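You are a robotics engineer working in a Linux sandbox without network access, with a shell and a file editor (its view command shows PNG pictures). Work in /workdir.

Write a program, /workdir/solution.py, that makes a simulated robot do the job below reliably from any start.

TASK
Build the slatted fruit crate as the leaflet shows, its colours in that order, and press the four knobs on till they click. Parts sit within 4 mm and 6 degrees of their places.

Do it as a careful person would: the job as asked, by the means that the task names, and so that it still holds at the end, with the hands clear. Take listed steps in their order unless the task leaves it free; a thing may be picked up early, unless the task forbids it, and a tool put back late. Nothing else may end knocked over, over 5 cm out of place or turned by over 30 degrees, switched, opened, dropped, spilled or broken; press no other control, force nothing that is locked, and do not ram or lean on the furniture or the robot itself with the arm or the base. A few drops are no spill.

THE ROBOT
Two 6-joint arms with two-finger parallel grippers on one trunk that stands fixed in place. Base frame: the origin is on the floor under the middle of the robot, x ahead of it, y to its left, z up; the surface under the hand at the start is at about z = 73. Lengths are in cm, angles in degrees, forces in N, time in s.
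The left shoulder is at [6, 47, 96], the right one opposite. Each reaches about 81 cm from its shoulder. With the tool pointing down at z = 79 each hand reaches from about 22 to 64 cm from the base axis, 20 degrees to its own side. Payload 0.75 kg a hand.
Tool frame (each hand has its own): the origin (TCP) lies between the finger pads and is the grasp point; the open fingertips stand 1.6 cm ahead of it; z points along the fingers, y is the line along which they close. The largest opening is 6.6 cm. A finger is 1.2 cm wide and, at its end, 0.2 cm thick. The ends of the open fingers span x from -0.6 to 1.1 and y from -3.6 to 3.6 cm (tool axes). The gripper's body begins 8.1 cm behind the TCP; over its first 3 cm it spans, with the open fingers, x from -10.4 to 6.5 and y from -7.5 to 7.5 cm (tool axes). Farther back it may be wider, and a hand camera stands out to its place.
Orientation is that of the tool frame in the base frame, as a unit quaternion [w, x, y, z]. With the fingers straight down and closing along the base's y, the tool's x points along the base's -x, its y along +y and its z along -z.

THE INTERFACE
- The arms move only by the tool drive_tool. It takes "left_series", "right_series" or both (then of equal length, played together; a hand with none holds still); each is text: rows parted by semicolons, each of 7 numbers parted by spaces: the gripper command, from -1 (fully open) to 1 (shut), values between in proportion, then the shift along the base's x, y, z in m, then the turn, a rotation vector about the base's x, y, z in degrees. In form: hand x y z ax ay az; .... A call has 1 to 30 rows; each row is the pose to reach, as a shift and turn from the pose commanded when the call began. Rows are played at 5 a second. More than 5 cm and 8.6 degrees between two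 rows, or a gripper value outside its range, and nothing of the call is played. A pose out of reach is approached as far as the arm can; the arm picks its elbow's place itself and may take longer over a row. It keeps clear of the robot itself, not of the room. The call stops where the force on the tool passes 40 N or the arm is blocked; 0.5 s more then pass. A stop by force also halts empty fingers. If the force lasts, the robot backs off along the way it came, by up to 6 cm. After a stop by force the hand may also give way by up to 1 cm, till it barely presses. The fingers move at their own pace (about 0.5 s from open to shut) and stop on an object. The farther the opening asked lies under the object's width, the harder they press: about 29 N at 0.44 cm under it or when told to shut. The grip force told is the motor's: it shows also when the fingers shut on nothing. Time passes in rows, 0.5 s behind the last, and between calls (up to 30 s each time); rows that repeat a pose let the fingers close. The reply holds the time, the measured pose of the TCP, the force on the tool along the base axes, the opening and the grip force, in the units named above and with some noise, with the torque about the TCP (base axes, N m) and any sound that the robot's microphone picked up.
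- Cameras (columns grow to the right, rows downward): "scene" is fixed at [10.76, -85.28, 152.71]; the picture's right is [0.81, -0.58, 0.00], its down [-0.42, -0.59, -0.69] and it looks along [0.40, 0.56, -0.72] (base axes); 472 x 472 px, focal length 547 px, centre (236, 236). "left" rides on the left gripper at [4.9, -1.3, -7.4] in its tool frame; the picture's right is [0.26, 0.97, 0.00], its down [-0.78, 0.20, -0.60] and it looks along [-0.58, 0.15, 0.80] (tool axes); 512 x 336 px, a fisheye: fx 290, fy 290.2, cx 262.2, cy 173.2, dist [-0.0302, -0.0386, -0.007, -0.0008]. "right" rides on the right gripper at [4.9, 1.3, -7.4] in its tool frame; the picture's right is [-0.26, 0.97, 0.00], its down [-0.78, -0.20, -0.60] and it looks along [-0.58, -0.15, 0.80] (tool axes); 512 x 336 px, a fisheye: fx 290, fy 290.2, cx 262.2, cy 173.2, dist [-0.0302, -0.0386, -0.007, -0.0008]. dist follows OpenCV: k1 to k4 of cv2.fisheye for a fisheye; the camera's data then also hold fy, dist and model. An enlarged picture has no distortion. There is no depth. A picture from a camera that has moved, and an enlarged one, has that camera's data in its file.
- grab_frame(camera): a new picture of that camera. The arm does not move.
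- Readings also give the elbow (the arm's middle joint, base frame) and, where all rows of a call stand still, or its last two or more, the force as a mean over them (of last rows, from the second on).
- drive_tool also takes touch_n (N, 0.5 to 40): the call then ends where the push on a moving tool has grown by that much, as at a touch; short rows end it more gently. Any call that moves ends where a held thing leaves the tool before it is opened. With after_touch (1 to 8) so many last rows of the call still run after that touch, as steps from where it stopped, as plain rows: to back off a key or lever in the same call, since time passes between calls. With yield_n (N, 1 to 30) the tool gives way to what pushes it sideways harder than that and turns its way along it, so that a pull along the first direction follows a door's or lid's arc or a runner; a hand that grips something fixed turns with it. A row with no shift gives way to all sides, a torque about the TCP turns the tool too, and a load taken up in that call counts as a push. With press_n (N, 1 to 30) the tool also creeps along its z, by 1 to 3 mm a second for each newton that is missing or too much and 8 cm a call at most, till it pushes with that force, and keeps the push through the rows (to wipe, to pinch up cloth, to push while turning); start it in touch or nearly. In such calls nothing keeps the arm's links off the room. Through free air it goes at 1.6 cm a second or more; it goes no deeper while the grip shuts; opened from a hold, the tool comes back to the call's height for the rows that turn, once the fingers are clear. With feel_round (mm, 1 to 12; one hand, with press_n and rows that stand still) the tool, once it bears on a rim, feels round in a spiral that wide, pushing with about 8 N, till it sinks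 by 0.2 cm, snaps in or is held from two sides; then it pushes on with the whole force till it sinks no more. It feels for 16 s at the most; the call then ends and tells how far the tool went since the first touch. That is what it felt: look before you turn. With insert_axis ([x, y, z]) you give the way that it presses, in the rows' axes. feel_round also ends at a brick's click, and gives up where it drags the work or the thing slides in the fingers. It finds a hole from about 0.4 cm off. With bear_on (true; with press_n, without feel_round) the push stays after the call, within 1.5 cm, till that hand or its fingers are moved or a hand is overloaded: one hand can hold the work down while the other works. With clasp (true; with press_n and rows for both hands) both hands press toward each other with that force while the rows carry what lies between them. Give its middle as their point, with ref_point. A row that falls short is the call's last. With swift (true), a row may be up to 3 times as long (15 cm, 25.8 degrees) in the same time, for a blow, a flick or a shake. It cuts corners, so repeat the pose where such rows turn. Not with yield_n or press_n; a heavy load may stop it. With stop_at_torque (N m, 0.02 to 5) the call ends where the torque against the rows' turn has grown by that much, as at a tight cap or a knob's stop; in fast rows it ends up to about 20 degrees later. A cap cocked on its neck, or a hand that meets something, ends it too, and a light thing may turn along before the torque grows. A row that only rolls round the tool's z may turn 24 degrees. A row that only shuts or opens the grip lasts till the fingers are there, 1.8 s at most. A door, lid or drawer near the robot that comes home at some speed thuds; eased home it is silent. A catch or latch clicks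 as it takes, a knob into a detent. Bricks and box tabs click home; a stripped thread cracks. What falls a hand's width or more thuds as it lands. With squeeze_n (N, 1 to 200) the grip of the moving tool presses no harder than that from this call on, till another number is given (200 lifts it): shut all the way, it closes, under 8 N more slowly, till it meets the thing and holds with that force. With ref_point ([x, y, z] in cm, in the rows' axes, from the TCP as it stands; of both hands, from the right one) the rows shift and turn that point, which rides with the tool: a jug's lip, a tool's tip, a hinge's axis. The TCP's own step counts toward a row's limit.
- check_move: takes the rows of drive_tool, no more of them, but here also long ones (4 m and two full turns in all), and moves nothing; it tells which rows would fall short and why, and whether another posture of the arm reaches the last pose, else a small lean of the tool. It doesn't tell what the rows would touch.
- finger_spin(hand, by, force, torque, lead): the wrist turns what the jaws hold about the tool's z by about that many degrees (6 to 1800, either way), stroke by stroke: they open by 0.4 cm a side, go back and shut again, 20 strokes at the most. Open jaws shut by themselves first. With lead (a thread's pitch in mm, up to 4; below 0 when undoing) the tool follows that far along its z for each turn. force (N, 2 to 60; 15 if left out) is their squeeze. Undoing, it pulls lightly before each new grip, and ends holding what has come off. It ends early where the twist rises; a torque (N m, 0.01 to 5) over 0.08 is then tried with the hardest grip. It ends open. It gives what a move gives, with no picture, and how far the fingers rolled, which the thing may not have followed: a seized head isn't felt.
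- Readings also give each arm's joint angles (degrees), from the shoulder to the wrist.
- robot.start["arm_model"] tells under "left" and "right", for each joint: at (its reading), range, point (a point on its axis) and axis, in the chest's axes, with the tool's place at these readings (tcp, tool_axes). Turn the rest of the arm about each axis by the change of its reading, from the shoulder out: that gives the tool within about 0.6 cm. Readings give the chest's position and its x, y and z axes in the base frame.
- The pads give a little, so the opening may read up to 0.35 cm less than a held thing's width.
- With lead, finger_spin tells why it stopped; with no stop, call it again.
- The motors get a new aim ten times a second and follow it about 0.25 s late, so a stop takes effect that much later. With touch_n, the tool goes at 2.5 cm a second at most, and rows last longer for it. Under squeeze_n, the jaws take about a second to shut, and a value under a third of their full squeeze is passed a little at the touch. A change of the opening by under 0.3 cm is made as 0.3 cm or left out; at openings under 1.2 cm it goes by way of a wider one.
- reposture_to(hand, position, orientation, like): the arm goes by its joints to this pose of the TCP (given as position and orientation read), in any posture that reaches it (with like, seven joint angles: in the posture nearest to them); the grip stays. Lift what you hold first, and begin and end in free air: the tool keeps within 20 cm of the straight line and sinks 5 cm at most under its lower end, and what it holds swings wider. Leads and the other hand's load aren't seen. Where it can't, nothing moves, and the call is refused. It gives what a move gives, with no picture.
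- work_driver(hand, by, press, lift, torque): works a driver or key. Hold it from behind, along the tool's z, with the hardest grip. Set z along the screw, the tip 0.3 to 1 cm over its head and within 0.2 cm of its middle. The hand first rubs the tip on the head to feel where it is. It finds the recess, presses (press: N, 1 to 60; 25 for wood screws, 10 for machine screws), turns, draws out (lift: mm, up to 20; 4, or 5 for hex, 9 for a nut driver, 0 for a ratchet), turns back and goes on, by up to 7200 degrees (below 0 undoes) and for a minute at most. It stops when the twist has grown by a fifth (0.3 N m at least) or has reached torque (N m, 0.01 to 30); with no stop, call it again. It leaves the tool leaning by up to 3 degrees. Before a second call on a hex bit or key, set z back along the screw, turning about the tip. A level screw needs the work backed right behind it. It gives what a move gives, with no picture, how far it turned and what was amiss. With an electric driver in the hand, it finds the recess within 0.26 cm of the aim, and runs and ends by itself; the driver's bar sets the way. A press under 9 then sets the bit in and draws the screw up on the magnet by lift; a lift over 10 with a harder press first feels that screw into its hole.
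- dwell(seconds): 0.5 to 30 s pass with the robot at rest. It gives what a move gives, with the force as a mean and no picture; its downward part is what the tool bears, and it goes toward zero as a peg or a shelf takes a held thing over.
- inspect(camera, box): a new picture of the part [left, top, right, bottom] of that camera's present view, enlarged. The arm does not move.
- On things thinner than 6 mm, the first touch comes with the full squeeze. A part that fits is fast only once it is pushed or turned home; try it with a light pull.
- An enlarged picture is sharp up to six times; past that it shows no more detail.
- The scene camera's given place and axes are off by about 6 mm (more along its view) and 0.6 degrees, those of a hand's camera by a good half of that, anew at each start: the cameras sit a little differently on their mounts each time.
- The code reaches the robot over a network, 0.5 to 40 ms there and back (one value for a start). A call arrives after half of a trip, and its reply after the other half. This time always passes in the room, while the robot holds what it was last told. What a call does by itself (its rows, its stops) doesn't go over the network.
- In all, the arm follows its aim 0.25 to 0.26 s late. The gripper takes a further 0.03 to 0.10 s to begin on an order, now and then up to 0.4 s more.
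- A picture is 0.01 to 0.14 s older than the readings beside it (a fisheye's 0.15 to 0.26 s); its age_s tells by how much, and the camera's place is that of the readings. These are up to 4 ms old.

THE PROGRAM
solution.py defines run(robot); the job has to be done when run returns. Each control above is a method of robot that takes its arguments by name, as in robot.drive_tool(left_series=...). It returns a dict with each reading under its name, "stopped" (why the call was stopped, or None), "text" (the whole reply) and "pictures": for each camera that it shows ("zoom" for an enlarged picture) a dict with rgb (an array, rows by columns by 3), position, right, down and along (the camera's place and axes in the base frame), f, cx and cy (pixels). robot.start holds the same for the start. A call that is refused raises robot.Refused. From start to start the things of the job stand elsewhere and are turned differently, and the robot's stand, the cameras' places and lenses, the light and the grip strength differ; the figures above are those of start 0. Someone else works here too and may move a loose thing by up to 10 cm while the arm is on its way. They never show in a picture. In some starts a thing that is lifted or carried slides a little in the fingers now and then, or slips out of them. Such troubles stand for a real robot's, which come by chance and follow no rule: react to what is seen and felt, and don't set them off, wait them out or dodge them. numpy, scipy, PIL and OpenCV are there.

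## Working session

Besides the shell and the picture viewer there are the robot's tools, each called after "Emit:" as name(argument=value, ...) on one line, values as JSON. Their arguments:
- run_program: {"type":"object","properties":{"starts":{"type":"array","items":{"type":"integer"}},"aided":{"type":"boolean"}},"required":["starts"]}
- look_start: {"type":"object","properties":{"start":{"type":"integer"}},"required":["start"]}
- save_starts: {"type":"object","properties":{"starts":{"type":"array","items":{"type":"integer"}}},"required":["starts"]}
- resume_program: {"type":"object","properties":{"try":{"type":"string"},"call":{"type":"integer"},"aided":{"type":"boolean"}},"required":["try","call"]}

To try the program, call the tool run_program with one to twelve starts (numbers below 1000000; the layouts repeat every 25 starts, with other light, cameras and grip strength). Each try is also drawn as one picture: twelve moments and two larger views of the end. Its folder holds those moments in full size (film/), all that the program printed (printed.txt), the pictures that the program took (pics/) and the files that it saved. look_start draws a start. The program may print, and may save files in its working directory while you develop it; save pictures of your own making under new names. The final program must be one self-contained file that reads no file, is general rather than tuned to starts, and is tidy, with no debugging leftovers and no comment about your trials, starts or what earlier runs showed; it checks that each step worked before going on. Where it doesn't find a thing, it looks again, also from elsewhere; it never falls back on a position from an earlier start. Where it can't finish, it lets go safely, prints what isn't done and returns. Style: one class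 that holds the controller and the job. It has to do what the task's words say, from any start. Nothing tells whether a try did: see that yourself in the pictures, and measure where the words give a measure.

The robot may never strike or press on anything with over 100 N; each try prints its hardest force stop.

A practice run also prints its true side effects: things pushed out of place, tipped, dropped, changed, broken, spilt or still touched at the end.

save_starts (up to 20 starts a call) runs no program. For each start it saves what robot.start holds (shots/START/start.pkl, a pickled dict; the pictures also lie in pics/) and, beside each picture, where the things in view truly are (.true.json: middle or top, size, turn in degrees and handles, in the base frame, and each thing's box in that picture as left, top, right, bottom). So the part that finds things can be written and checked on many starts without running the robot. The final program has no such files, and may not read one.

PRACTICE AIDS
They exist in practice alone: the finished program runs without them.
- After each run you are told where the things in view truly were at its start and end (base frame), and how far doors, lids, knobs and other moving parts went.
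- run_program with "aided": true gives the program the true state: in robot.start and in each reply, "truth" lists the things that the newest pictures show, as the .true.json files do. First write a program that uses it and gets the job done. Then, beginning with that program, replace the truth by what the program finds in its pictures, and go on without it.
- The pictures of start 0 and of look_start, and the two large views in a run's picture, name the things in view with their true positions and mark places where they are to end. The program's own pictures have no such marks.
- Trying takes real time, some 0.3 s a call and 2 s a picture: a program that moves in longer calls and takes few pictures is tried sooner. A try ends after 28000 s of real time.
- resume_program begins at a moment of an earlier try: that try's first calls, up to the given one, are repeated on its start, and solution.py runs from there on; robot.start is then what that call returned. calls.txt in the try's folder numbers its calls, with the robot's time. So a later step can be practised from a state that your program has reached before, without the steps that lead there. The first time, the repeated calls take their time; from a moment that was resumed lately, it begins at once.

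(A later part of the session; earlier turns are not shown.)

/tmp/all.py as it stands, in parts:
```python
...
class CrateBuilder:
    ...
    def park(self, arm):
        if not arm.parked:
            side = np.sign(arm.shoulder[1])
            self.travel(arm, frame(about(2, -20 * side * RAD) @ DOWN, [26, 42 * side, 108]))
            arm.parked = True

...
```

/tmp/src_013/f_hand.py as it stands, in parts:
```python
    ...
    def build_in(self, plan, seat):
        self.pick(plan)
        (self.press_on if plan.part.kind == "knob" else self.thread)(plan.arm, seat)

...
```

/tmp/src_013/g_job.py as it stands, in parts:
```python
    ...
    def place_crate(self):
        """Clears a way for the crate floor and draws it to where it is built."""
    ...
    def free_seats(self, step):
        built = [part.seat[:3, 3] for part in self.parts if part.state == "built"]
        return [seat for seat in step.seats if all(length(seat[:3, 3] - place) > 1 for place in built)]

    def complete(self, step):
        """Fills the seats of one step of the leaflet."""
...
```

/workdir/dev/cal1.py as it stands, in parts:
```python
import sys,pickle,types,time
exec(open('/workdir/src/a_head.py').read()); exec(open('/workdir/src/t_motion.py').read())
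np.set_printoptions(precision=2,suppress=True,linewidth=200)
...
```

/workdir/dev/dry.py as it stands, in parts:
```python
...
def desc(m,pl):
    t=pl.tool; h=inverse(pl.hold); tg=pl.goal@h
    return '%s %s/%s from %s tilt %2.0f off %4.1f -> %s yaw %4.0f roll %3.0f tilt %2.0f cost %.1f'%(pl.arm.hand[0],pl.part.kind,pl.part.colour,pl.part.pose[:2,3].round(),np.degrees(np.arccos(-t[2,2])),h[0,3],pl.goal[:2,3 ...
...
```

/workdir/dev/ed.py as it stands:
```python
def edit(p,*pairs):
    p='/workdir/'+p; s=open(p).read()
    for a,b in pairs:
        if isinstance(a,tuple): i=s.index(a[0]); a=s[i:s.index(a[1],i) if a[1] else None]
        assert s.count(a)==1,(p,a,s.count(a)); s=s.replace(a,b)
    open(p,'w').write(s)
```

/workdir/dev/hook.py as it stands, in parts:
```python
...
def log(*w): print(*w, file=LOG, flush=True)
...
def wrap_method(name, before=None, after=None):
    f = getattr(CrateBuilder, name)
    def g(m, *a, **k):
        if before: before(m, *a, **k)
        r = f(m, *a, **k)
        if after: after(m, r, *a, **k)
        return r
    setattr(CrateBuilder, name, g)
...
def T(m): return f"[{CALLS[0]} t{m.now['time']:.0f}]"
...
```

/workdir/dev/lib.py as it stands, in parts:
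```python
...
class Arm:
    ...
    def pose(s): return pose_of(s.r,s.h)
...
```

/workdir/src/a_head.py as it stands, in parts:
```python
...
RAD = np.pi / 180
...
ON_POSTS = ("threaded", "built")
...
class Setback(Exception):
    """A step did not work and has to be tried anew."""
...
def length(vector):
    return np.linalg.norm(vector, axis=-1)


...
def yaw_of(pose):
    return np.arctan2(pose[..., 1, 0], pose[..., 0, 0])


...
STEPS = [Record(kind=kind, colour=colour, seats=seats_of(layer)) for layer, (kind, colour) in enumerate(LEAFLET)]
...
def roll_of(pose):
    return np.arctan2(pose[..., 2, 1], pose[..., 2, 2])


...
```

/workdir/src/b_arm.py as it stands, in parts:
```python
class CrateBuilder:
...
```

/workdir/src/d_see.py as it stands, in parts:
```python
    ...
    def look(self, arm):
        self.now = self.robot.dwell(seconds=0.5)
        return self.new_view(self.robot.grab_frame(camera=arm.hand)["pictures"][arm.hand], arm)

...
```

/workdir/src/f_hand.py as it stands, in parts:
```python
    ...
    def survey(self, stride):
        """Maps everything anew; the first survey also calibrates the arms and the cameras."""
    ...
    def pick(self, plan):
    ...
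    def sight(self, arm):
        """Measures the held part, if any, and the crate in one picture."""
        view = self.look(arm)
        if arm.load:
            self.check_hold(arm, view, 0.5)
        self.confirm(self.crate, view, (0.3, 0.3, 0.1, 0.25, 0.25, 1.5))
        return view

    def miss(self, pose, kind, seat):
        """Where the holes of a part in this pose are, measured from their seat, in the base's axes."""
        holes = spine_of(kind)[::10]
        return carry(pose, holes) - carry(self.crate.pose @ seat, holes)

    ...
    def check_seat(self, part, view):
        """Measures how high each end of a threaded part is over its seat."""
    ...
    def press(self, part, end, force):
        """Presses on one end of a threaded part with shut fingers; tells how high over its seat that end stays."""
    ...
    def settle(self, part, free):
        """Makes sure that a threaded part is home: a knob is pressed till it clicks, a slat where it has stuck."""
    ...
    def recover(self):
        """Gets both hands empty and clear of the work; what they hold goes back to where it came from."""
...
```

```bash
cd /workdir; cat src/f_hand.py src/g_job.py; cat dev/hook.py dev/m1.py dev/build.sh dev/dry.py dev/per1.py dev/ed.py
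```

```text
    # Surveying

    def tour(self, stride):
        """Pictures of the whole table from every so many of the hands' viewpoints, then from the scene camera."""
        views = []
        for arm in (self.right, self.left):
            for x, y, z, yaw, pitch, roll in VIEWPOINTS[arm.hand][::stride]:
                self.visit(arm, frame(about(2, yaw * RAD) @ about(1, pitch * RAD) @ about(0, roll * RAD) @ DOWN, [x, y, z]), OPEN)
                views.append(self.look(arm))
                arm.drag = np.clip(self.now[arm.hand + "_ft_force"][2], arm.drag, 12)
        self.park(self.left)
        tiles = [self.robot.inspect(camera="scene", box=[x, y, x + 157, y + 157]) for x in (0, 157, 314) for y in (0, 157, 314)]
        return views + [self.new_view(tile["pictures"]["zoom"], None) for tile in tiles]

    def survey(self, stride):
        """Maps everything anew; the first survey also calibrates the arms and the cameras."""
        first = self.crate is None
        views = self.tour(1 if first else stride)
        if first:
            self.calibrate(views)
            self.balance_white(views)
        shares = self.top_view(views)
        if first:
            self.map_furniture(shares)
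        self.parts = [part for part in self.parts if part.state in ON_POSTS]
        self.map_crate(shares, views)
        self.map_seats(views)
        self.map_parts(shares, views)
        if first:
            self.map_floor()
        for part in self.parts:
            if (part.kind, part.state) == ("knob", "loose") and (lying(part.pose) or part.quality < 0.78):
                self.study(part, views)

    def study(self, knob, views):
        """Looks at a knob closely from several sides, to see which way its bore points."""
        place, tops = knob.pose[:3, 3], self.heights(2.0)
        tools = frame(about(2, np.arange(0, 360, 60) * RAD) @ DOWN, place) @ frame(place=[4, 0, -9])
        free = [np.isfinite(self.strain(arm, tools)) & (self.clearance(tools, OPEN, tops) > 2) for arm in (self.right, self.left)]
        arm, free = max(zip((self.right, self.left), free), key=lambda pair: pair[1].sum())
        close = []
        for tool in tools[free][:4]:
            self.visit(arm, tool, OPEN)
            close.append(self.enlarge(self.look(arm), place, 2.5))
        for _ in range(2):
            self.recognise(knob, place[:2], 0.0, close if len(close) > 1 else close + views)
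            for view in close:
                seen = self.fit(knob, [view], knob.pose, (0.2, 0.2, 0.05, 0.1, 0.1, 0.1), (0.3, 0.2))[0]
                view.pose = shifted(view.pose, (knob.pose - seen)[:3, 3])

    def confirm(self, part, view, doubt, guesses=(), least=0.35):
        if part.kind == "knob":
            view, least = self.enlarge(view, part.pose[:3, 3], 2.5), 0.55
        if not self.relocate(part, [view], doubt, guesses, least):
            raise Setback(f"the {part.colour} {part.kind} part is not where it should be")

    def check_hold(self, arm, view, least):
        """Measures how the held part sits in the fingers, in which it may have slid or drooped."""
        part, pads, hold = arm.load, frame(place=[0.42, 0, 1]), squared(arm.hold, arm.nominal)
        part.pose = view.tool @ hold
        if part.kind == "knob":
            self.confirm(part, view, (0.4, 0.4, 0.3, 0.3, 0.3, 0.3))
        else:
            droops, slides = combos((0, -6, 6, -13, 13), (0, -1, 1))[:, 1:]
            guesses = view.tool @ pads @ frame(about(1, droops * RAD)) @ inverse(pads) @ hold
            self.confirm(part, view, (0.5, 0.12, 0.4, 1.5, 3, 0.7), guesses @ frame(place=np.outer(slides, [1, 0, 0])), least)
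        arm.hold = inverse(view.tool) @ part.pose

    # Handling

    def pick(self, plan):
        arm, part = plan.arm, plan.part
        grasp = inverse(part.pose) @ plan.tool
        self.visit(arm, self.raised(arm, plan.tool, 5.5), plan.opening)
        self.confirm(part, self.look(arm), (0.5, 0.5, 0.25, 1.5, 0.4, 3), least=0.45)
        arm.source = part.pose @ grasp
        height = self.sink(arm, arm.source, (3.2, 1.8, 0.9, 0.4, 0.1, 0))
        if height > 0.9 or abs(self.grip(arm, 0) - plan.width) > 0.6:
            self.botched.append(arm.source)
            raise Setback(f"the fingers missed the {part.colour} {part.kind} part")
        arm.load, part.state = part, "held"
        arm.hold = arm.nominal = inverse(shifted(arm.source, height * UP)) @ arm.source @ plan.hold
        self.lift(arm, 1.5, 4, pace=0.5)
        self.check_hold(arm, self.look(arm), 0.3)

    def release(self, arm, state):
        arm.load.state, arm.load = state, None
        self.grip(arm, max(self.now[arm.hand + "_opening"] + 1.4, 2.6))

    def put(self, arm, tool):
        self.visit(arm, self.raised(arm, tool, 3.5))
        self.sink(arm, tool, (1.8, 0.9, 0.4, 0.1))
        self.release(arm, "loose")

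    def move(self, plan):
        """Takes a part and lays it on the best free place that the hold allows."""
        arm, part = plan.arm, plan.part
        goals, rests, costs = self.spots(part, plan.aside)
        self.pick(plan)
        grasp = Record(tools=[None], holds=arm.hold[None], opening=[None], cost=np.zeros(1), width=plan.width)
        plan = self.cheapest(arm, part, goals, costs, False, grasp)
        if plan is None:
            raise Setback(f"the {part.colour} {part.kind} part cannot be laid down as it is held")
        tool = plan.goal @ inverse(arm.hold)
        self.put(arm, shifted(tool, max(0.1, 0.2 - self.clearance(tool, plan.width + 1.2, self.heights(0))) * UP))
        part.pose = rests[plan.number]
        if abs(roll_of(plan.goal) - roll_of(part.pose)) > 0.1:
            tool = self.tool(arm)
            self.lead(arm, shifted(tool, tool[:3, 2] * [-4, -4, 0] + 0.3 * UP), 0.4)
        self.lift(arm, 2.5, 5.5)
        self.confirm(part, self.look(arm), (0.7, 0.7, 0.1, 2, 0.5, 4), least=0.45)

    def pull(self, pull):
        """Slides the crate floor along a path, holding one of its beams lightly."""
        arm = self.right
        self.visit(arm, self.raised(arm, self.crate.pose @ pull.grip, 6), 4.2)
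        self.confirm(self.crate, self.look(arm), (0.5, 0.5, 0.2, 0.2, 0.2, 3))
        if self.sink(arm, self.crate.pose @ pull.grip, (3.2, 1.8, 0.9, 0.4, 0.1, 0)) > 0.6:
            raise Setback("the fingers did not get round the crate floor's beam")
        if abs(self.grip(arm, 0, squeeze_n=9) - 2.4) > 0.7:
            raise Setback("the fingers missed the crate floor")
        for end in pull.path[1:]:
            self.lead(arm, end @ pull.grip, 0.4)
        self.crate.pose = pull.path[-1]
        self.grip(arm, 4.2, squeeze_n=200)
        self.lift(arm, 3, 6, 9, 12)
        self.confirm(self.crate, self.look(arm), (1, 1, 0.05, 0.2, 0.2, 5))

    # Building

    def sight(self, arm):
        """Measures the held part, if any, and the crate in one picture."""
        view = self.look(arm)
        if arm.load:
            self.check_hold(arm, view, 0.5)
        self.confirm(self.crate, view, (0.3, 0.3, 0.1, 0.25, 0.25, 1.5))
        return view

    def miss(self, pose, kind, seat):
        """Where the holes of a part in this pose are, measured from their seat, in the base's axes."""
        holes = spine_of(kind)[::10]
        return carry(pose, holes) - carry(self.crate.pose @ seat, holes)

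    def aim_at(self, arm, seat, rise):
        return shifted(self.crate.pose @ seat, rise * UP) @ inverse(arm.hold)

    def engage(self, arm, seat, tips):
        """Sets the held part on its posts, not so deep that it could jam; tells whether they have come through."""
        part, depth = arm.load, max(1.0, 0.15 * HOLE[arm.load.kind])
        self.lead(arm, self.aim_at(arm, seat, tips + 3.3))
        self.sight(arm)
        goal = self.aim_at(arm, seat, tips)
        for rise in (2.2, 1.4, 0.9, 0.6, 0.45, 0.35, 0.3, 0.25):
            self.sink(arm, goal, [rise])
            if rise < 0.7 and length(self.miss(self.tool(arm) @ arm.hold, part.kind, seat)[:, :2]).max() < 0.09:
                break
        self.sink(arm, goal, np.linspace(0.1, -depth, 4), 6)
        self.sight(arm)
        miss = self.miss(part.pose, part.kind, seat)
        return miss[:, 2].max() < tips - depth / 2 and length(miss[:, :2]).max() < 0.5

    def thread(self, arm, seat):
        """Brings the held part down its posts and lets go; tells whether it went all the way freely."""
        part = arm.load
        tips = POST_TOP - SHAPES[part.kind].corners[:, 2].min() - seat[2, 3]
        self.clicked = False
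        self.visit(arm, self.aim_at(arm, seat, tips + 5))
        for _ in range(3):
            if self.engage(arm, seat, tips):
                break
            self.lead(arm, [self.aim_at(arm, seat, tips + rise) for rise in (0.3, 1.5, 4.5)], 0.5)
        else:
            raise Setback(f"the {part.colour} {part.kind} part does not go onto the posts")
        part.state, part.seat, place = "threaded", seat, self.crate.pose @ seat
        height = self.miss(part.pose, part.kind, seat)[:, 2].mean()
        goal = shifted(frame(about(2, yaw_of(part.pose) - yaw_of(place)) @ place[:3, :3], part.pose[:3, 3]), -height * UP)
        goal = goal @ inverse(arm.hold)
        lowest = max(0.15, 0.2 - self.clearance(goal, 3.6, self.heights(0.6, part)))
        if part.kind != "knob":
            height = self.sink(arm, goal, np.linspace(height, lowest, int(abs(height - lowest) / 1.1) + 2)[1:], 6)
        self.release(arm, "threaded")
        self.lift(arm, *np.linspace(0, max(6, tips + 3 - height), 5)[1:])
        return height < lowest + 0.6

    def check_seat(self, part, view):
        """Measures how high each end of a threaded part is over its seat."""
        part.pose = self.crate.pose @ part.seat
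        play = 0.3 if part.kind == "knob" else 0.06
        part.state = "loose"
        self.confirm(part, view, (play, play, 0.5, 1, 3, 0.3), self.perches(part)[1:])
        miss = self.miss(part.pose, part.kind, part.seat)
        if length(miss[:, :2]).max() > 0.8:
            raise Setback(f"the {part.colour} {part.kind} part is off its posts")
        part.state = "threaded"
        return miss[:, 2]

    def press(self, part, end, force):
        """Presses on one end of a threaded part with shut fingers; tells how high over its seat that end stays."""
        arm, top = self.right, [end * max(0, HOLE[part.kind] - CHOKE), 0, SHAPES[part.kind].corners[:, 2].max()]
        seated = self.crate.pose @ part.seat
        stance, clear = inverse(seated) @ self.plan_press(part, carry(seated, top)), POST_TOP + 5.5 - part.seat[2, 3]
        self.visit(arm, self.raised(arm, seated @ stance, clear), 3.6)
        if part.kind == "knob":
            self.check_seat(part, self.look(arm))
            seated = shifted(seated, (part.pose - seated)[:3, 3] * [1, 1, 0])
        else:
            self.sight(arm)
            seated = self.crate.pose @ part.seat
        self.grip(arm, 0)
        rises = np.r_[np.arange(clear - 2, 1.3, -1.1), 1.1, 0.7, 0.4, 0.1, -0.2, 14 * [-0.5]]
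        height = self.sink(arm, seated @ stance, rises, force)
        self.lift(arm, *np.linspace(0, clear - height, 5)[1:])
        self.grip(arm, 3.6)
        return height

    def settle(self, part, free):
        """Makes sure that a threaded part is home: a knob is pressed till it clicks, a slat where it has stuck."""
        if part.kind == "knob":
            for force in (22, 27, 29):
                if not self.clicked:
                    self.press(part, 0, force)
            self.check_seat(part, self.look(self.right))
            part.silent = not self.clicked
        elif not free or self.check_seat(part, self.sight(self.right)).max() > 0.6:
            first = 1 if free and part.pose[2, 0] > 0 or not free and part.far > 0 else -1
            for force in (10, 14, 18):
                if max(self.press(part, end, force) for end in (first, -first)) < 0.6:
                    break
            else:
                raise Setback(f"the {part.colour} {part.kind} part does not go down")
            self.check_seat(part, self.sight(self.right))
        part.state, part.pose = "built", self.crate.pose @ part.seat

    def recover(self):
        """Gets both hands empty and clear of the work; what they hold goes back to where it came from."""
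        self.reserved[:] = False
        self.clicked = False
        for arm in (self.right, self.left):
            if arm.parked:
                continue
            if arm.load and arm.load.state == "held" and self.grip(arm, 0) > 0.6:
                self.botched.append(arm.source)
                self.lift(arm, 1.5, 4, pace=0.5)
                self.put(arm, shifted(arm.source, 0.3 * UP))
            elif arm.load:
                self.release(arm, arm.load.state)
            self.grip(arm, min(OPEN, max(3.6, arm.opening)), squeeze_n=200)
            self.lift(arm, 2, 5)
    # The job

    def place_crate(self):
        """Clears a way for the crate floor and draws it to where it is built."""
        stuck = []
        for _ in range(6):
            pull = self.plan_pull(stuck)
            if not pull.needed:
                break
            corridor = np.any([self.cover(self.crate, 0, pose) for pose in pull.path], 0)
            for part in sorted(pull.crowd, key=lambda part: (part.kind == "knob", part.pose[1, 3])):
                if not any(part is other for other in stuck):
                    self.reserved = corridor | self.cover(self.crate, 0.5 if part.kind == "short" else 4, pull.path[-1])
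                    plan = self.plan_move([part], aside=True)
                    if plan is None:
                        stuck.append(part)
                        break
                    self.move(plan)
            else:
                self.pull(pull)
                stuck = []
        self.reserved[:] = False

    def free_seats(self, step):
        built = [part.seat[:3, 3] for part in self.parts if part.state == "built"]
        return [seat for seat in step.seats if all(length(seat[:3, 3] - place) > 1 for place in built)]

    def complete(self, step):
        """Fills the seats of one step of the leaflet."""
        for _ in range(14):
            seats = self.free_seats(step)
            if not seats:
                return
            turns = np.arange(0, 360, 15 if step.kind == "knob" else 180) * RAD
            seats = (np.array(seats)[:, None] @ frame(about(2, turns))).reshape(-1, 4, 4)
            parts = [part for part in self.parts if (part.kind, part.colour, part.state) == (step.kind, step.colour, "loose")]
            plans = [self.cheapest(self.right, part, self.crate.pose @ seats, np.zeros(len(seats)), True)
                     for part in parts if not lying(part.pose)]
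            plan = min(filter(None, plans), key=lambda plan: plan.cost, default=None)
            if plan:
                self.build_in(plan, seats[plan.number])
                continue
            plan = self.plan_move(parts)
            if plan is None:
                raise Setback(f"no {step.colour} {step.kind} part can be reached")
            self.move(plan)
        raise Setback("the parts do not come within reach")

    def build(self):
        for attempt in range(12):
            try:
                self.recover()
                self.survey(2 - (attempt + 1) % 2)
                if not any(part.state == "built" for part in self.parts):
                    self.place_crate()
                for step in STEPS:
                    self.complete(step)
                break
            except (Setback, self.robot.Refused) as trouble:
                print("Setback:", trouble)
        self.park(self.right)


# ---- dev instrumentation (never part of the final program)
import pickle, time, traceback, os
np.set_printoptions(precision=2, suppress=True, linewidth=200)
LOG = open('log.txt', 'w'); FITS = []; CALLS = [0]
def log(*w): print(*w, file=LOG, flush=True)
class Counting:
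    def __init__(s, r): s.r = r; s.start = r.start; s.Refused = r.Refused
    def __getattr__(s, n):
        f = getattr(s.r, n)
        def g(**k):
            CALLS[0] += 1; r = f(**k)
            if n == 'drive_tool' or n == 'dwell':
                ex = {a: b for a, b in r.items() if a not in s.start and a not in ('pictures', 'truth', 'text') and b and 'joints allow' not in a and 'mean' not in a}
                if ex: log('   !reply', ex)
            return r
        return g
def state(m): return pickle.dumps({k: v for k, v in m.__dict__.items() if k not in ('robot', 'now')})
def wrap_method(name, before=None, after=None):
    f = getattr(CrateBuilder, name)
    def g(m, *a, **k):
        if before: before(m, *a, **k)
        r = f(m, *a, **k)
        if after: after(m, r, *a, **k)
        return r
    setattr(CrateBuilder, name, g)
_fit = CrateBuilder.fit
def fit(m, part, views, pose, doubt, reaches, *a):
    r = _fit(m, part, views, pose, doubt, reaches, *a)
    if len(views) <= 2:
        d = step_of(inverse(pose) @ r[0]) / [1, 1, 1, RAD, RAD, RAD]
        things = [Record(**{k: v for k, v in t.__dict__.items()}) for t in m.things()]
        me = [i for i, t in enumerate(m.things()) if t is part]
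        FITS.append(dict(things=things, me=me[0] if me else None, kind=part.kind, colour=part.colour, views=views, pose=pose, doubt=doubt, reaches=reaches, out=r, balance=m.balance))
        log(f'   fit#{len(FITS)-1} {part.kind} {part.state} q {r[1]:.2f} n {r[2]} d', d)
    return r
CrateBuilder.fit = fit
def T(m): return f"[{CALLS[0]} t{m.now['time']:.0f}]"
def b_pick(m, pl):
    t = pl.tool; log(T(m), 'pick', pl.arm.hand, pl.part.kind, pl.part.colour, pl.part.pose[:3, 3], 'roll %.0f z' % (roll_of(pl.part.pose) / RAD), t[:3, 2], 'off %.1f cost %.1f' % (inverse(pl.hold)[0, 3], pl.cost))
wrap_method('pick', b_pick)
wrap_method('put', lambda m, arm, goal, *a: log(T(m), 'put', goal[:3, 3], 'yaw %.0f roll %.0f' % (yaw_of(goal) / RAD, roll_of(goal) / RAD)))
wrap_method('pull', lambda m, p: log(T(m), 'pull', p.path[0][:2, 3], p.path[-1][:2, 3], '%.0f %.0f' % (yaw_of(p.path[0]) / RAD, yaw_of(p.path[-1]) / RAD), p.grip[:3, 3], p.grip[:3, 2]))
wrap_method('thread', lambda m, arm, seat: log(T(m), 'thread', seat[:3, 3]))
wrap_method('press_on', lambda m, arm, seat: log(T(m), 'press', seat[:3, 3]))
wrap_method('study', None, lambda m, r, k, *a: log(T(m), 'study', k.pose[:3, 3], k.pose[:3, 2], '%.2f' % k.quality))
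_init = Setback.__init__
def s_init(s, w): _init(s, w); log('[%d] SETBACK' % CALLS[0], w, '<'.join(f.name for f in traceback.extract_stack()[::-1] if f.name not in ('g', 's_init'))[:70])
Setback.__init__ = s_init
wrap_method('grip', None, lambda m, r, arm, o, **k: log('   grip', round(o, 1), r, m.now[arm.hand + '_finger_force']))
def a_lead(m, r, arm, poses, *a, **k):
    g = np.reshape(poses, (-1, 4, 4))[-1]; t = m.tool(arm)
    log('     lead z %.2f err' % g[2, 3], t[:3, 3] - g[:3, 3], turn_of(t[:3, :3] @ g[:3, :3].T) / RAD, 'lag', arm.lag / RAD, 'F', np.array(m.now[arm.hand + '_ft_force']))
wrap_method('lead', None, a_lead)
wrap_method('miss', None, lambda m, r, *a: log('   miss', r.ravel()))
def a_survey(m, r, *a):
    log(T(m), 'survey', len(m.parts), 'mat', m.mat[:2, 3], 'crate', m.crate.pose[:2, 3], 'minq %.2f' % min(getattr(p, 'quality', 1) for p in m.parts), 'built', sum(p.state == 'built' for p in m.parts))
wrap_method('survey', None, a_survey)
def a_tour(m, views, *a): pickle.dump((m.__dict__ | dict(robot=None, now=None), views), open('views%d.pkl' % CALLS[0], 'wb'))
wrap_method('tour', None, a_tour)
def checkpoint(m, *a): open('state%d.pkl' % CALLS[0], 'wb').write(state(m))
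wrap_method('complete', checkpoint); wrap_method('place_crate', checkpoint); wrap_method('recover', checkpoint)
def run(robot):
    robot = Counting(robot); t0 = time.time()
    if RESUME:
        m = CrateBuilder.__new__(CrateBuilder); m.__dict__ = pickle.load(open(RESUME, 'rb')); m.robot, m.now = robot, robot.start
        CALLS[0] = int(RESUME.split('state')[-1][:-4])
    else: m = CrateBuilder(robot)
    try: main(m)
    except Exception as e:
        log(' < '.join(f'{f.name}:{f.lineno}' for f in traceback.extract_tb(e.__traceback__)[::-1] if f.name != 'g'), repr(e)); print('FAILED', T(m), repr(e))
    print('built', sum(p.state == 'built' for p in m.parts), T(m), 'real %.0f' % (time.time() - t0))
    open('last.pkl', 'wb').write(state(m)); pickle.dump(FITS, open('fits.pkl', 'wb'))
def main(m):
    m.build()
#!/bin/bash
# usage: build.sh [main.py [state.pkl]]   (no argument: the final program)
cd /workdir; cat src/[a-p]_*.py > solution.py
if [ -n "$1" ]; then echo "RESUME = '$2'" >> solution.py; cat dev/hook.py $1 >> solution.py; fi
python -m py_compile solution.py && wc -l solution.py
# kinematic dry run of the planner on a stored map
exec(open('/workdir/dev/top.py').read().split("if __name__")[0])
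def desc(m,pl):
    t=pl.tool; h=inverse(pl.hold); tg=pl.goal@h
    return '%s %s/%s from %s tilt %2.0f off %4.1f -> %s yaw %4.0f roll %3.0f tilt %2.0f cost %.1f'%(pl.arm.hand[0],pl.part.kind,pl.part.colour,pl.part.pose[:2,3].round(),np.degrees(np.arccos(-t[2,2])),h[0,3],pl.goal[:2,3].round(),yaw_of(pl.goal)/RAD,roll_of(pl.goal)/RAD,np.degrees(np.arccos(np.clip(-tg[2,2],-1,1))),pl.cost)
ims=[]; V='-v' in sys.argv
for s in [a for a in sys.argv[1:] if a!='-v']:
    d,views,st=pickle.load(open(f'/tmp/map{s}.pkl','rb')); m=CrateBuilder.__new__(CrateBuilder); m.__dict__=d
    t0=time.time(); moves=[]
    def move(pl):
        moves.append(pl)
        if V or pl.cost>7: print('  move',desc(m,pl))
        pl.part.pose=pl.rest
    m.move=move
    def pull(p):
        g,p=p.grip,p.path; print('  pull',p[0][:2,3],p[-1][:2,3],'yaw %.0f->%.0f'%(yaw_of(p[0])/RAD,yaw_of(p[-1])/RAD),'far %.1f'%length(carry(p[-1],POSTS)[:,:2]-m.right.shoulder[:2]).max(),'grip',g[:3,3],g[:3,2],'after',len(moves)); m.crate.pose=p[-1]
    m.pull=pull
    print('start',s)
    try:
        m.place_crate(); ims.append(topmap(m,title=s))
        def build_in(pl,seat):
            if V or pl.cost>3: print('  build',desc(m,pl))
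            pl.part.state,pl.part.seat,pl.part.pose='built',seat,m.crate.pose@seat
        m.build_in=build_in
        for step in STEPS: m.complete(step)
    except Setback as e: print('  SETBACK',e); ims.append(topmap(m,title=s+' fail'))
    print('  moves',len(moves),'time %.0f'%(time.time()-t0))
ims+=[0*ims[0]]*(-len(ims)%3); cv2.imwrite('/tmp/m.png',cv2.resize(np.vstack([np.hstack(ims[i:i+3]) for i in range(0,len(ims),3)]),None,fx=.62,fy=.62,interpolation=cv2.INTER_AREA)[...,::-1])
exec(open('/workdir/dev/off.py').read())
for s in sys.argv[1:]:
    m,views,st=load(s); t0=time.time(); notes=[]; m.calibrate(views); m.balance_white(views); t1=time.time()
    sh=m.top_view(views); m.map_furniture(sh); t2=time.time()
    m.map_crate(sh,views); m.map_parts(sh,views); m.map_floor(); t3=time.time()
    print('start',s,'t %.1f %.1f %.1f'%(t1-t0,t2-t1,t3-t2),np.array([n[2:] for n in notes[:2]]).ravel(),m.right.errors[6:9],m.left.errors[6:9],len(m.parts),len(notes)-2)
    D=[truth_of(p,st['truth']) for p in [m.crate]+m.parts]; mean=np.median([d for t,d in D],0)
    for p,(t,d) in zip([m.crate]+m.parts,D):
        tilt=np.degrees(np.arccos(p.pose[2,2])); dy=wrap(yaw_of(p.pose)/RAD-t['yaw'],180); q=round(p.quality,2)
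        if p.kind=='knob': print('   knob',p.pose[:3,3],p.pose[:3,2] if lying(p.pose) else '',q,end=''); continue
        if t['tilt'] or abs(tilt-t['tilt'])>4 or length(d-mean)>.5 or q<.55 or p.kind=='crate': print('  ',p.kind,p.colour,d-mean,'dyaw %.1f tilt %.0f/%d'%(dy,tilt,t['tilt']),q)
    print(); pickle.dump((m.__dict__|{'robot':None},views,st),open(f'/tmp/map{s}.pkl','wb'))
def edit(p,*pairs):
    p='/workdir/'+p; s=open(p).read()
    for a,b in pairs:
        if isinstance(a,tuple): i=s.index(a[0]); a=s[i:s.index(a[1],i) if a[1] else None]
        assert s.count(a)==1,(p,a,s.count(a)); s=s.replace(a,b)
    open(p,'w').write(s)
```

```bash
cd /workdir; cat > /tmp/e.py <<'EOF'
exec(open('/workdir/dev/ed.py').read())
edit('src/f_hand.py',
(('    def settle(self, part, free):','    def recover(self):'),
'''    def settle(self, part, stuck):
        """Makes sure that a threaded part is home: a knob is pressed till it clicks, a slat where it has stuck."""
        heights = self.miss(part.pose, part.kind, part.seat)[:, 2]
        if part.kind == "knob":
            for force in (22, 27, 29):
                if not self.clicked:
                    self.press(part, 0, force)
                    self.check_seat(part, self.look(self.right))
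            self.silent_knobs += not self.clicked
        elif stuck or heights.max() > 0.6:
            for force in (10, 14, 18):
                felt = max(self.press(part, end, force) for end in 2 * np.argsort(-heights) - 1)
                heights = self.check_seat(part, self.sight(self.right))
                if felt < 0.6 or heights.max() < 0.3:
                    break
            else:
                raise Setback(f"the {part.colour} {part.kind} part does not go down")
        part.state, part.pose = "built", self.crate.pose @ part.seat

'''),
('''lets go; tells whether it went all the way freely."""''','''lets go; tells whether it has stuck on the way."""'''),
('''        return height < lowest + 0.6
''','''        self.check_seat(part, self.sight(arm))
        return height > lowest + 0.6
'''))
edit('src/a_head.py',('''        self.clicked = False
''','''        self.clicked, self.silent_knobs = False, 0
''')) if 'self.clicked = False' in open('/workdir/src/a_head.py').read() else edit('src/b_arm.py',('''        self.clicked = False
''','''        self.clicked, self.silent_knobs = False, 0
'''))
edit('src/g_job.py',
('''        built = [part.seat[:3, 3] for part in self.parts if part.state == "built"]
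        return [seat for seat in step.seats if all(length(seat[:3, 3] - place) > 1 for place in built)]''',
'''        taken = [part.seat[:3, 3] for part in self.parts if part.state in ON_POSTS]
        return [seat for seat in step.seats if all(length(seat[:3, 3] - place) > 1 for place in taken)]'''),
('''                self.build_in(plan, seats[plan.number])
''','''                self.pick(plan)
                self.settle(plan.part, self.thread(self.right, seats[plan.number]))
'''),
(('    def build(self):',None),
'''    def progress(self):
        return sum(part.state == "built" for part in self.parts)

    def work(self, stride):
        """Looks at everything anew and goes on from the state in which it finds the crate."""
        self.recover()
        self.survey(stride)
        for part in self.parts:
            if part.state == "threaded":
                self.settle(part, True)
        if not self.progress():
            self.place_crate()
        for step in STEPS:
            self.complete(step)

    def withdraw(self):
        for _ in range(3):
            try:
                self.recover()
                self.park(self.right)
                self.park(self.left)
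                return
            except (Setback, self.robot.Refused):
                continue

    def build(self):
        """Starts anew after each setback, as long as the crate keeps growing, and tells what is left undone."""
        setbacks, trouble = 0, None
        while setbacks < 10:
            before = self.progress()
            try:
                self.work(2 - (setbacks > 1))
                break
            except (Setback, self.robot.Refused) as error:
                setbacks, trouble = 1 + setbacks * (self.progress() == before), error
        self.withdraw()
        missing = [f"{len(self.free_seats(step))} {step.colour} {step.kind}" for step in STEPS if self.free_seats(step)]
        if missing:
            print(f"Not done: these parts are not on the crate: {', '.join(missing)}; {trouble}.")
        if self.silent_knobs:
            print(f"Not sure: {self.silent_knobs} of the knobs were pressed hard but not heard to click.")


def run(robot):
    CrateBuilder(robot).build()
'''))
edit('dev/hook.py',
('''wrap_method('put', lambda m, arm, goal, *a: log(T(m), 'put', goal[:3, 3], 'yaw %.0f roll %.0f' % (yaw_of(goal) / RAD, roll_of(goal) / RAD)))''',
'''wrap_method('put', lambda m, arm, goal, *a: log(T(m), 'put', goal[:3, 3], goal[:3, 2]))'''),
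('''wrap_method('press_on', lambda m, arm, seat: log(T(m), 'press', seat[:3, 3]))''',
'''wrap_method('press', lambda m, p, end, force: log(T(m), 'press', p.kind, end, force), lambda m, r, *a: log('   pressed %.2f' % r, m.clicked))
wrap_method('sink', None, lambda m, r, *a, **k: log('   sink -> %.2f' % r))
wrap_method('settle', lambda m, p, stuck: log(T(m), 'settle', p.kind, p.colour, 'stuck' if stuck else ''))
wrap_method('check_seat', None, lambda m, r, *a: log('   seat', r))
wrap_method('engage', None, lambda m, r, *a: log('   engaged', r))
wrap_method('recover', lambda m: log(T(m), 'recover'))'''),
(''' 'lag', arm.lag / RAD,''',''))
edit('dev/dry.py',(('        def build_in(pl,seat):','        for step in STEPS'),
'''        def pick(pl):
            if V or pl.cost>3: print('  build',desc(m,pl))
            m.cur=pl.part
        def thread(arm,seat):
            m.cur.state,m.cur.seat,m.cur.pose='built',seat,m.crate.pose@seat
        m.pick,m.thread,m.settle=pick,thread,lambda *a:None
'''))
EOF
python /tmp/e.py && dev/build.sh dev/m1.py; cat dev/off.py; grep -n "relocate\|confirm(" src/[a-p]*.py | cut -c1-150
export OMP_NUM_THREADS=1; (timeout 500 python dev/per1.py 0 2 3 5 > /tmp/p1.txt 2>&1 &) ; timeout 500 python dev/per1.py 6 8 9 11 > /tmp/p2.txt 2>&1; sleep 5; cat /tmp/p1.txt /tmp/p2.txt | cut -c1-260 | head -70
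```

```text
1554 solution.py
import sys,pickle,types,time,glob
exec(compile(''.join(open(f).read() for f in sorted(glob.glob('/workdir/src/[a-p]_*.py'))),'/tmp/all.py','exec'))
open('/tmp/all.py','w').write(''.join(open(f).read() for f in sorted(glob.glob('/workdir/src/[a-p]_*.py'))))
np.set_printoptions(precision=2,suppress=True,linewidth=200)
def load(s):
    st,out=pickle.load(open(f'/workdir/runs/009_start{s}/survey.pkl','rb'))
    m=CrateBuilder(types.SimpleNamespace(start=st)); arms=dict(left=m.left,right=m.right)
    views=[m.new_view(o['pic'],arms.get(o['cam'])) for o in out[:-1]]
    return m,views,st
def draw(m,view,things,z=2,poses=None):
    im=cv2.resize(view.rgb,None,fx=z,fy=z,interpolation=cv2.INTER_CUBIC)
    for i,p in enumerate(things):
        e=m.edge_shifts(p,p.pose if poses is None else poses[i],view,0.25,m.solids(p,p.pose[:3,3]),.03)
        if e is None: continue
        for a,b,s,o in zip(pixels(view,e.place),pixels(view,e.place+e.across*e.shift[:,None]),e.strength,e.outline):
            cv2.circle(im,tuple(np.int32((a+.5)*z-.5)),1,(0,255,0) if o else (0,255,255),-1)
            if s>.3: cv2.circle(im,tuple(np.int32((b+.5)*z-.5)),0,(255,0,0),-1)
    return im
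def truth_of(p,truth):
    nm={'crate':'crate floor','knob':'crate knob','handle':'handle slat','short':'short slat'}.get(p.kind,f'long {p.colour} slat')
    c=p.pose[:3,3]+p.pose[:3,2]*{'crate':6.6,'handle':1.7}.get(p.kind,0)
    T=[t for t in truth if t['name']==nm]
    if not T: return None,None
    t=min(T,key=lambda t:length(c-t['centre'])); return t,c-t['centre']
src/d_see.py:360:    def relocate(self, part, views, doubt, guesses=(), least=0.35):
src/d_see.py:407:        if self.crate and self.relocate(self.crate, views, (0.5, 0.5, 0.1, 0.3, 0.3, 3)):
src/d_see.py:415:        if not self.relocate(self.crate, views, (1, 1, 0.1, 0.5, 0.5, 5), ways):
src/d_see.py:424:            if self.relocate(part, views, (0.08, 0.08, 0.5, 2, 3, 0.5), self.perches(part), 0.6):
src/f_hand.py:51:    def confirm(self, part, view, doubt, guesses=(), least=0.35):
src/f_hand.py:54:        if not self.relocate(part, [view], doubt, guesses, least):
src/f_hand.py:62:            self.confirm(part, view, (0.4, 0.4, 0.3, 0.3, 0.3, 0.3))
src/f_hand.py:66:            self.confirm(part, view, (0.5, 0.12, 0.4, 1.5, 3, 0.7), guesses @ frame(place=np.outer(slides, [1, 0, 0])), least)
src/f_hand.py:75:        self.confirm(part, self.look(arm), (0.5, 0.5, 0.25, 1.5, 0.4, 3), least=0.45)
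src/f_hand.py:111:        self.confirm(part, self.look(arm), (0.7, 0.7, 0.1, 2, 0.5, 4), least=0.45)
src/f_hand.py:117:        self.confirm(self.crate, self.look(arm), (0.5, 0.5, 0.2, 0.2, 0.2, 3))
src/f_hand.py:127:        self.confirm(self.crate, self.look(arm), (1, 1, 0.05, 0.2, 0.2, 5))
src/f_hand.py:136:        self.confirm(self.crate, view, (0.3, 0.3, 0.1, 0.25, 0.25, 1.5))
src/f_hand.py:191:        self.confirm(part, view, (play, play, 0.5, 1, 3, 0.3), self.perches(part)[1:])
start 6 t 4.4 3.1 15.6 [] [ 0.03  0.43 -0.59] [-0.26  0.15  0.38] 18 -2
   crate wood [0.02 0.07 0.07] dyaw -0.0 tilt 0/0 0.73
   handle teal [ 0.13 -0.08  0.01] dyaw 0.1 tilt 9/10 0.69
   knob [ 31.33 -10.    75.  ]  0.86   knob [42.97  2.93 75.05]  0.82   knob [31.45  2.59 75.06]  0.82   knob [ 22.53 -14.3   74.12] [1.   0.02 0.09] 0.63
start 8 t 3.7 2.9 14.3 [] [ 0.04 -0.04  0.13] [-0.07 -0.3   0.27] 18 -2
   crate wood [-0.06  0.19  0.13] dyaw 0.5 tilt 0/0 0.72
   knob [42.6   3.55 75.09]  0.87   knob [ 35.69 -18.13  75.  ]  0.87   knob [ 43.1  -17.1   75.03]  0.85   knob [35.45 15.07 75.05]  0.8
start 9 t 4.9 3.1 23.7 [] [-0.08 -0.21 -0.79] [ 0.1  -0.18  0.75] 18 -2
   crate wood [-0.01  0.    0.  ] dyaw -0.7 tilt 0/0 0.67
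   short wood [-0.12 -0.53  0.1 ] dyaw -1.1 tilt 89/90 0.5
   knob [ 53.27 -34.16  74.96]  0.85   knob [ 32.49 -12.23  75.  ]  0.82   knob [ 39.86 -15.62  74.98]  0.81   knob [30.01 -3.67 75.02]  0.78
start 11 t 3.8 3.2 20.8 [] [-0.04 -0.08 -0.1 ] [ 0.06  0.22 -0.05] 18 -2
   crate wood [0.1  0.04 0.08] dyaw 0.3 tilt 0/0 0.7
   handle teal [-0.   -0.3   0.08] dyaw -0.6 tilt 5/5 0.74
   handle teal [ 0.22 -0.36  0.03] dyaw 0.6 tilt 97/97 0.63
   knob [ 31.09 -25.73  74.95]  0.78   knob [ 34.52 -19.58  74.93]  0.78   knob [31.08 -6.15 75.05]  0.77   knob [ 29.94 -21.26  74.95]  0.75
```

```bash
cd /workdir; sleep 20; cat /tmp/p1.txt | cut -c1-260; export OMP_NUM_THREADS=1; (timeout 500 python dev/dry.py 0 2 3 5 > /tmp/p1.txt 2>&1 &) ; timeout 500 python dev/dry.py 6 8 9 11 > /tmp/p2.txt 2>&1; sleep 15; cat /tmp/p1.txt /tmp/p2.txt | cut -c1-200 | head -70
```

```text
start 0 t 4.3 3.1 17.6 [] [0.08 0.29 0.1 ] [ 0.15 -0.1   0.21] 18 -2
   crate wood [-0.04  0.07  0.03] dyaw 0.9 tilt 0/0 0.71
   knob [ 29.46 -39.88  75.07]  0.84   knob [45.33 -9.85 74.99]  0.82   knob [30.95 -4.21 75.  ]  0.81   knob [ 25.57 -11.45  74.14] [-0.79 -0.53 -0.31] 0.76
start 2 t 4.0 3.0 16.9 [] [0.57 0.07 0.41] [-0.16  0.02 -0.39] 18 -2
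   crate wood [0.06 0.05 0.05] dyaw 0.2 tilt 0/0 0.71
   knob [ 29.59 -26.37  75.05]  0.88   knob [ 46.05 -33.8   75.04]  0.84   knob [ 36.23 -24.95  75.05]  0.83   knob [25.25 -2.58 74.96]  0.81
start 3 t 3.8 3.0 24.4 [] [ 0.28 -0.19  0.58] [ 0.4  -0.07  0.65] 18 -2
   crate wood [-0.08  0.01  0.06] dyaw -0.3 tilt 0/0 0.69
   short wood [ 0.06 -0.04  0.  ] dyaw -0.6 tilt 28/29 0.73
   short wood [-0.16 -0.24  0.09] dyaw -0.5 tilt 21/21 0.72
   knob [ 31.54 -40.71  75.04]  0.79   knob [29.71 -3.78 75.  ]  0.79   knob [ 29.03 -24.37  75.01]  0.78   knob [32.12 -8.67 74.99]  0.77
start 5 t 4.1 3.2 21.2 [] [ 0.39  0.19 -0.03] [-0.36 -0.1   0.57] 18 -2
   crate wood [ 0.   -0.02  0.01] dyaw -0.6 tilt 0/0 0.6
   handle teal [-0.2  -0.2  -0.01] dyaw -1.0 tilt 9/10 0.73
   handle teal [-0.43 -0.03 -0.01] dyaw -0.8 tilt 98/97 0.63
   knob [ 39.11 -23.81  75.06]  0.89   knob [43.86 -6.33 75.1 ]  0.88   knob [ 31.16 -10.88  74.19] [0.94 0.34 0.04] 0.74   knob [31.94 21.94 74.13]  0.64
start 0
  move r knob/red from [ 26. -11.] tilt  0 off -0.0 -> [ 37. -68.] yaw  -75 roll 108 tilt  0 cost 19.5
  pull [ 57.06 -19.9 ] [ 40.5 -23. ] yaw 85->85 far 53.6 grip [5.71 6.8  2.68] [ 0.5   0.   -0.87] after 5
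  moves 10 time 8
start 2
  pull [ 46.91 -14.74] [ 39.  -21.5] yaw 90->90 far 53.2 grip [-1.95  6.8   2.67] [-0.34  0.   -0.94] after 4
  moves 9 time 7
start 3
  pull [ 50.52 -15.76] [ 39.  -21.5] yaw 89->89 far 53.2 grip [1.95 6.8  2.67] [ 0.34  0.   -0.94] after 3
  moves 8 time 7
start 5
  pull [ 62.94 -12.68] [ 43.5 -27.5] yaw 86->86 far 53.4 grip [1.95 6.8  2.67] [ 0.34  0.   -0.94] after 6
  moves 16 time 14
start 6
  pull [50.07 -9.71] [ 37.5 -18.5] yaw 177->177 far 54.3 grip [-1.95  6.8   2.67] [-0.34  0.   -0.94] after 4
  moves 9 time 8
start 8
  pull [60.41 -5.92] [ 42. -17.] yaw 7->87 far 58.5 grip [-10.51  -7.02   2.97] [ 0.64  0.13 -0.75] after 6
  pull [ 42. -17.] [ 43.5 -23. ] yaw 87->87 far 55.9 grip [-5.71 -6.8   2.65] [-0.5   0.   -0.87] after 7
  move l long/blue from [68. 19.] tilt 36 off  8.4 -> [44. -5.] yaw  165 roll   0 tilt 36 cost 16.5
  moves 15 time 15
start 9
  pull [ 52.28 -14.09] [ 39.  -21.5] yaw 90->90 far 53.2 grip [1.95 6.8  2.67] [ 0.34  0.   -0.94] after 4
  moves 11 time 10
start 11
  pull [ 52.14 -14.54] [ 39.  -21.5] yaw 89->89 far 53.2 grip [1.95 6.8  2.67] [ 0.34  0.   -0.94] after 6
  moves 11 time 8
```

Emit:
run_program(starts=[2,3,8,9])

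```text
start 2: the program ran to its end; ended at 1261 s after 1274 calls; force stops 0; side effects: none; picture: runs/014_start2/film.png
truly, at the start (base frame, cm): crate floor middle [46.7, -15.0, 80.5], turned -90.0 degrees; short slat middle [33.3, -31.8, 74.6], turned 0.0 degrees; short slat middle [33.3, -37.4, 74.6], turned 0.0 degrees; long blue slat middle [56.2, 11.3, 74.6], turned -90.0 degrees; long blue slat middle [39.4, 11.2, 74.6], turned -90.0 degrees; short slat middle [33.3, -43.0, 74.6], turned 0.0 degrees; short slat middle [33.3, -48.6, 74.6], turned 0.0 degrees; long yellow slat middle [43.8, 19.1, 74.6], turned -94.0 degrees; long yellow slat middle [28.2, 11.2, 74.6], turned -90.0 degrees; short slat middle [35.1, -56.2, 73.7], turned -5.0 degrees; short slat middle [63.2, -14.2, 73.7], turned 88.0 degrees; long pink slat middle [50.6, 11.2, 74.6], turned -90.0 degrees; long pink slat middle [33.8, 11.2, 74.6], turned -90.0 degrees; handle slat middle [51.3, -42.9, 76.3], turned 0.0 degrees; handle slat middle [55.2, -51.5, 76.3], turned 148.0 degrees; crate knob middle [36.1, -25.2, 75.0], turned 162.0 degrees
truly, at the end (base frame, cm): crate floor middle [39.9, -23.4, 80.5], turned -92.0 degrees; short slat middle [40.3, -13.5, 76.7], turned 178.0 degrees; short slat middle [39.4, -33.2, 76.7], turned 178.0 degrees; long blue slat middle [33.1, -23.1, 78.1], turned 88.0 degrees; long blue slat middle [46.6, -23.6, 78.1], turned -92.0 degrees; short slat middle [40.2, -13.5, 79.5], turned -2.0 degrees; short slat middle [39.5, -33.1, 79.5], turned -2.0 degrees; long yellow slat middle [33.1, -23.2, 80.9], turned -92.0 degrees; long yellow slat middle [46.6, -23.6, 80.9], turned -92.0 degrees; short slat middle [39.5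, -33.2, 82.3], turned 178.0 degrees; short slat middle [40.2, -13.6, 82.3], turned 178.0 degrees; long pink slat middle [33.1, -23.2, 83.7], turned -92.0 degrees; long pink slat middle [46.6, -23.7, 83.7], turned -92.0 degrees; handle slat middle [39.6, -33.1, 86.8], turned -2.0 degrees; handle slat middle [40.3, -13.6, 86.8], turned 178.0 degrees; crate knob middle [33.4, -13.3, 87.0], turned -71.0 degrees
built 18 [1274 t1261] real 1732

start 3: the program ran to its end; ended at 1086 s after 1087 calls; force stops 0; side effects: none; picture: runs/014_start3/film.png
truly, at the start (base frame, cm): crate floor middle [50.7, -15.8, 80.5], turned -91.0 degrees; short slat middle [36.6, -25.1, 74.6], turned -84.0 degrees; short slat middle [37.9, -36.2, 74.6], turned 178.0 degrees; long blue slat middle [63.8, 21.0, 74.6], turned -76.0 degrees; long blue slat middle [43.9, 10.6, 74.6], turned -91.0 degrees; short slat middle [35.5, -51.8, 74.6], turned -94.0 degrees; short slat middle [48.0, -55.4, 74.4], turned -175.0 degrees; long yellow slat middle [49.5, 10.5, 74.6], turned -91.0 degrees; long yellow slat middle [32.7, 10.8, 74.6], turned -91.0 degrees; short slat middle [55.3, -35.7, 74.6], turned -152.0 degrees; short slat middle [65.4, -11.2, 74.1], turned -90.0 degrees; long pink slat middle [55.1, 10.3, 74.6], turned -91.0 degrees; long pink slat middle [38.3, 10.7, 74.6], turned -91.0 degrees; handle slat middle [58.5, -44.8, 76.3], turned -4.0 degrees; handle slat middle [54.4, -49.5, 76.3], turned -1.0 degrees; crate knob middle [32.3, -8.8, 75.0], turned 135.0 degrees
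truly, at the end (base frame, cm): crate floor middle [39.1, -21.7, 80.5], turned -94.0 degrees; short slat middle [38.3, -31.4, 76.7], turned -4.0 degrees; short slat middle [38.4, -31.5, 79.5], turned -4.0 degrees; long blue slat middle [32.3, -21.3, 78.1], turned -94.0 degrees; long blue slat middle [45.8, -22.1, 78.1], turned -94.0 degrees; short slat middle [39.8, -11.9, 79.5], turned 176.0 degrees; short slat middle [38.4, -31.6, 82.3], turned 176.0 degrees; long yellow slat middle [32.3, -21.3, 80.9], turned -94.0 degrees; long yellow slat middle [45.8, -22.2, 80.9], turned -94.0 degrees; short slat middle [39.8, -11.9, 76.7], turned -4.0 degrees; short slat middle [39.8, -11.9, 82.3], turned 176.0 degrees; long pink slat middle [32.2, -21.3, 83.7], turned -94.0 degrees; long pink slat middle [45.8, -22.2, 83.7], turned -94.0 degrees; handle slat middle [38.4, -31.4, 86.8], turned -4.0 degrees; handle slat middle [39.7, -11.9, 86.8], turned -4.0 degrees; crate knob middle [33.0, -11.5, 87.0], turned -156.0 degrees
built 18 [1087 t1086] real 1493

start 8: the program ran to its end; ended at 1492 s after 1453 calls; force stops 0; side effects: none; picture: runs/014_start8/film.png
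truly, at the start (base frame, cm): crate floor middle [60.2, -6.0, 80.5], turned 7.0 degrees; short slat middle [43.5, -24.9, 74.6], turned -1.0 degrees; short slat middle [43.2, -29.0, 74.6], turned -2.0 degrees; long blue slat middle [67.5, 19.0, 74.6], turned -92.0 degrees; long blue slat middle [51.0, 29.4, 74.6], turned 94.0 degrees; short slat middle [38.9, -35.0, 74.6], turned 8.0 degrees; short slat middle [42.9, -40.2, 74.6], turned -2.0 degrees; long yellow slat middle [56.3, 19.3, 74.6], turned -92.0 degrees; long yellow slat middle [39.5, 19.7, 74.6], turned -92.0 degrees; short slat middle [64.8, -21.8, 74.6], turned 157.0 degrees; short slat middle [61.2, -29.5, 74.6], turned -2.0 degrees; long pink slat middle [61.9, 19.1, 74.6], turned -92.0 degrees; long pink slat middle [45.1, 19.5, 74.6], turned -92.0 degrees; handle slat middle [54.6, -45.1, 76.3], turned -8.0 degrees; handle slat middle [60.9, -40.7, 76.3], turned -2.0 degrees; crate knob middle [35.5, 15.0, 75.0], turned 93.0 degrees
truly, at the end (base frame, cm): crate floor middle [46.2, -24.5, 80.5], turned 7.0 degrees; short slat middle [55.9, -23.2, 76.7], turned 97.0 degrees; short slat middle [56.0, -23.3, 79.5], turned 97.0 degrees; long blue slat middle [45.4, -17.8, 78.1], turned -173.0 degrees; long blue slat middle [47.0, -31.2, 78.1], turned 7.0 degrees; short slat middle [36.5, -25.7, 76.7], turned -83.0 degrees; short slat middle [36.4, -25.7, 82.3], turned 97.0 degrees; long yellow slat middle [45.3, -17.8, 80.9], turned -173.0 degrees; long yellow slat middle [47.0, -31.2, 80.9], turned -173.0 degrees; short slat middle [55.8, -23.2, 82.3], turned -83.0 degrees; short slat middle [36.4, -25.8, 79.5], turned -83.0 degrees; long pink slat middle [45.4, -17.8, 83.7], turned -173.0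 degrees; long pink slat middle [47.0, -31.3, 83.7], turned -173.0 degrees; handle slat middle [36.4, -25.8, 86.8], turned -83.0 degrees; handle slat middle [55.8, -23.2, 86.8], turned -83.0 degrees; crate knob middle [55.0, -16.5, 87.0], turned 88.0 degrees
built 18 [1453 t1492] real 1879

start 9: the program ran to its end; ended at 2159 s after 1937 calls; force stops 0; side effects: none; picture: runs/014_start9/film.png
truly, at the start (base frame, cm): crate floor middle [52.2, -13.6, 80.5], turned -89.0 degrees; short slat middle [39.7, -28.6, 74.6], turned 6.0 degrees; short slat middle [38.9, -36.1, 74.6], turned 1.0 degrees; long blue slat middle [61.1, 20.3, 74.6], turned -82.0 degrees; long blue slat middle [44.6, 12.6, 74.6], turned -89.0 degrees; short slat middle [39.0, -41.7, 74.6], turned 1.0 degrees; short slat middle [38.1, -50.5, 74.6], turned 174.0 degrees; long yellow slat middle [51.1, 16.1, 74.6], turned -89.0 degrees; long yellow slat middle [33.4, 12.4, 74.6], turned -89.0 degrees; short slat middle [63.3, -15.3, 74.6], turned 89.0 degrees; short slat middle [64.6, -54.2, 74.1], turned 2.0 degrees; long pink slat middle [55.8, 12.7, 74.6], turned -89.0 degrees; long pink slat middle [40.2, 6.7, 74.6], turned 94.0 degrees; handle slat middle [63.2, -41.9, 76.3], turned 5.0 degrees; handle slat middle [57.0, -47.1, 76.3], turned 1.0 degrees; crate knob middle [39.8, -15.2, 75.0], turned 53.0 degrees
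truly, at the end (base frame, cm): crate floor middle [36.9, -21.7, 80.5], turned -90.0 degrees; short slat middle [36.9, -11.9, 76.7], turned 0.0 degrees; short slat middle [36.9, -11.9, 79.5], turned 180.0 degrees; long blue slat middle [30.2, -21.7, 78.1], turned -90.0 degrees; long blue slat middle [43.7, -21.7, 78.1], turned -90.0 degrees; short slat middle [37.0, -31.4, 76.7], turned 0.0 degrees; short slat middle [36.9, -31.4, 79.5], turned -180.0 degrees; long yellow slat middle [30.2, -21.7, 80.9], turned -89.0 degrees; long yellow slat middle [43.8, -21.7, 80.9], turned -90.0 degrees; short slat middle [37.0, -31.5, 82.3], turned 0.0 degrees; short slat middle [37.0, -11.9, 82.3], turned 0.0 degrees; long pink slat middle [30.2, -21.7, 83.7], turned -90.0 degrees; long pink slat middle [43.7, -21.7, 83.7], turned -90.0 degrees; handle slat middle [36.9, -31.5, 86.8], turned 0.0 degrees; handle slat middle [36.9, -11.9, 86.8], turned -180.0 degrees; crate knob middle [30.1, -11.9, 87.0], turned -95.0 degrees
built 18 [1937 t2159] real 2480
```

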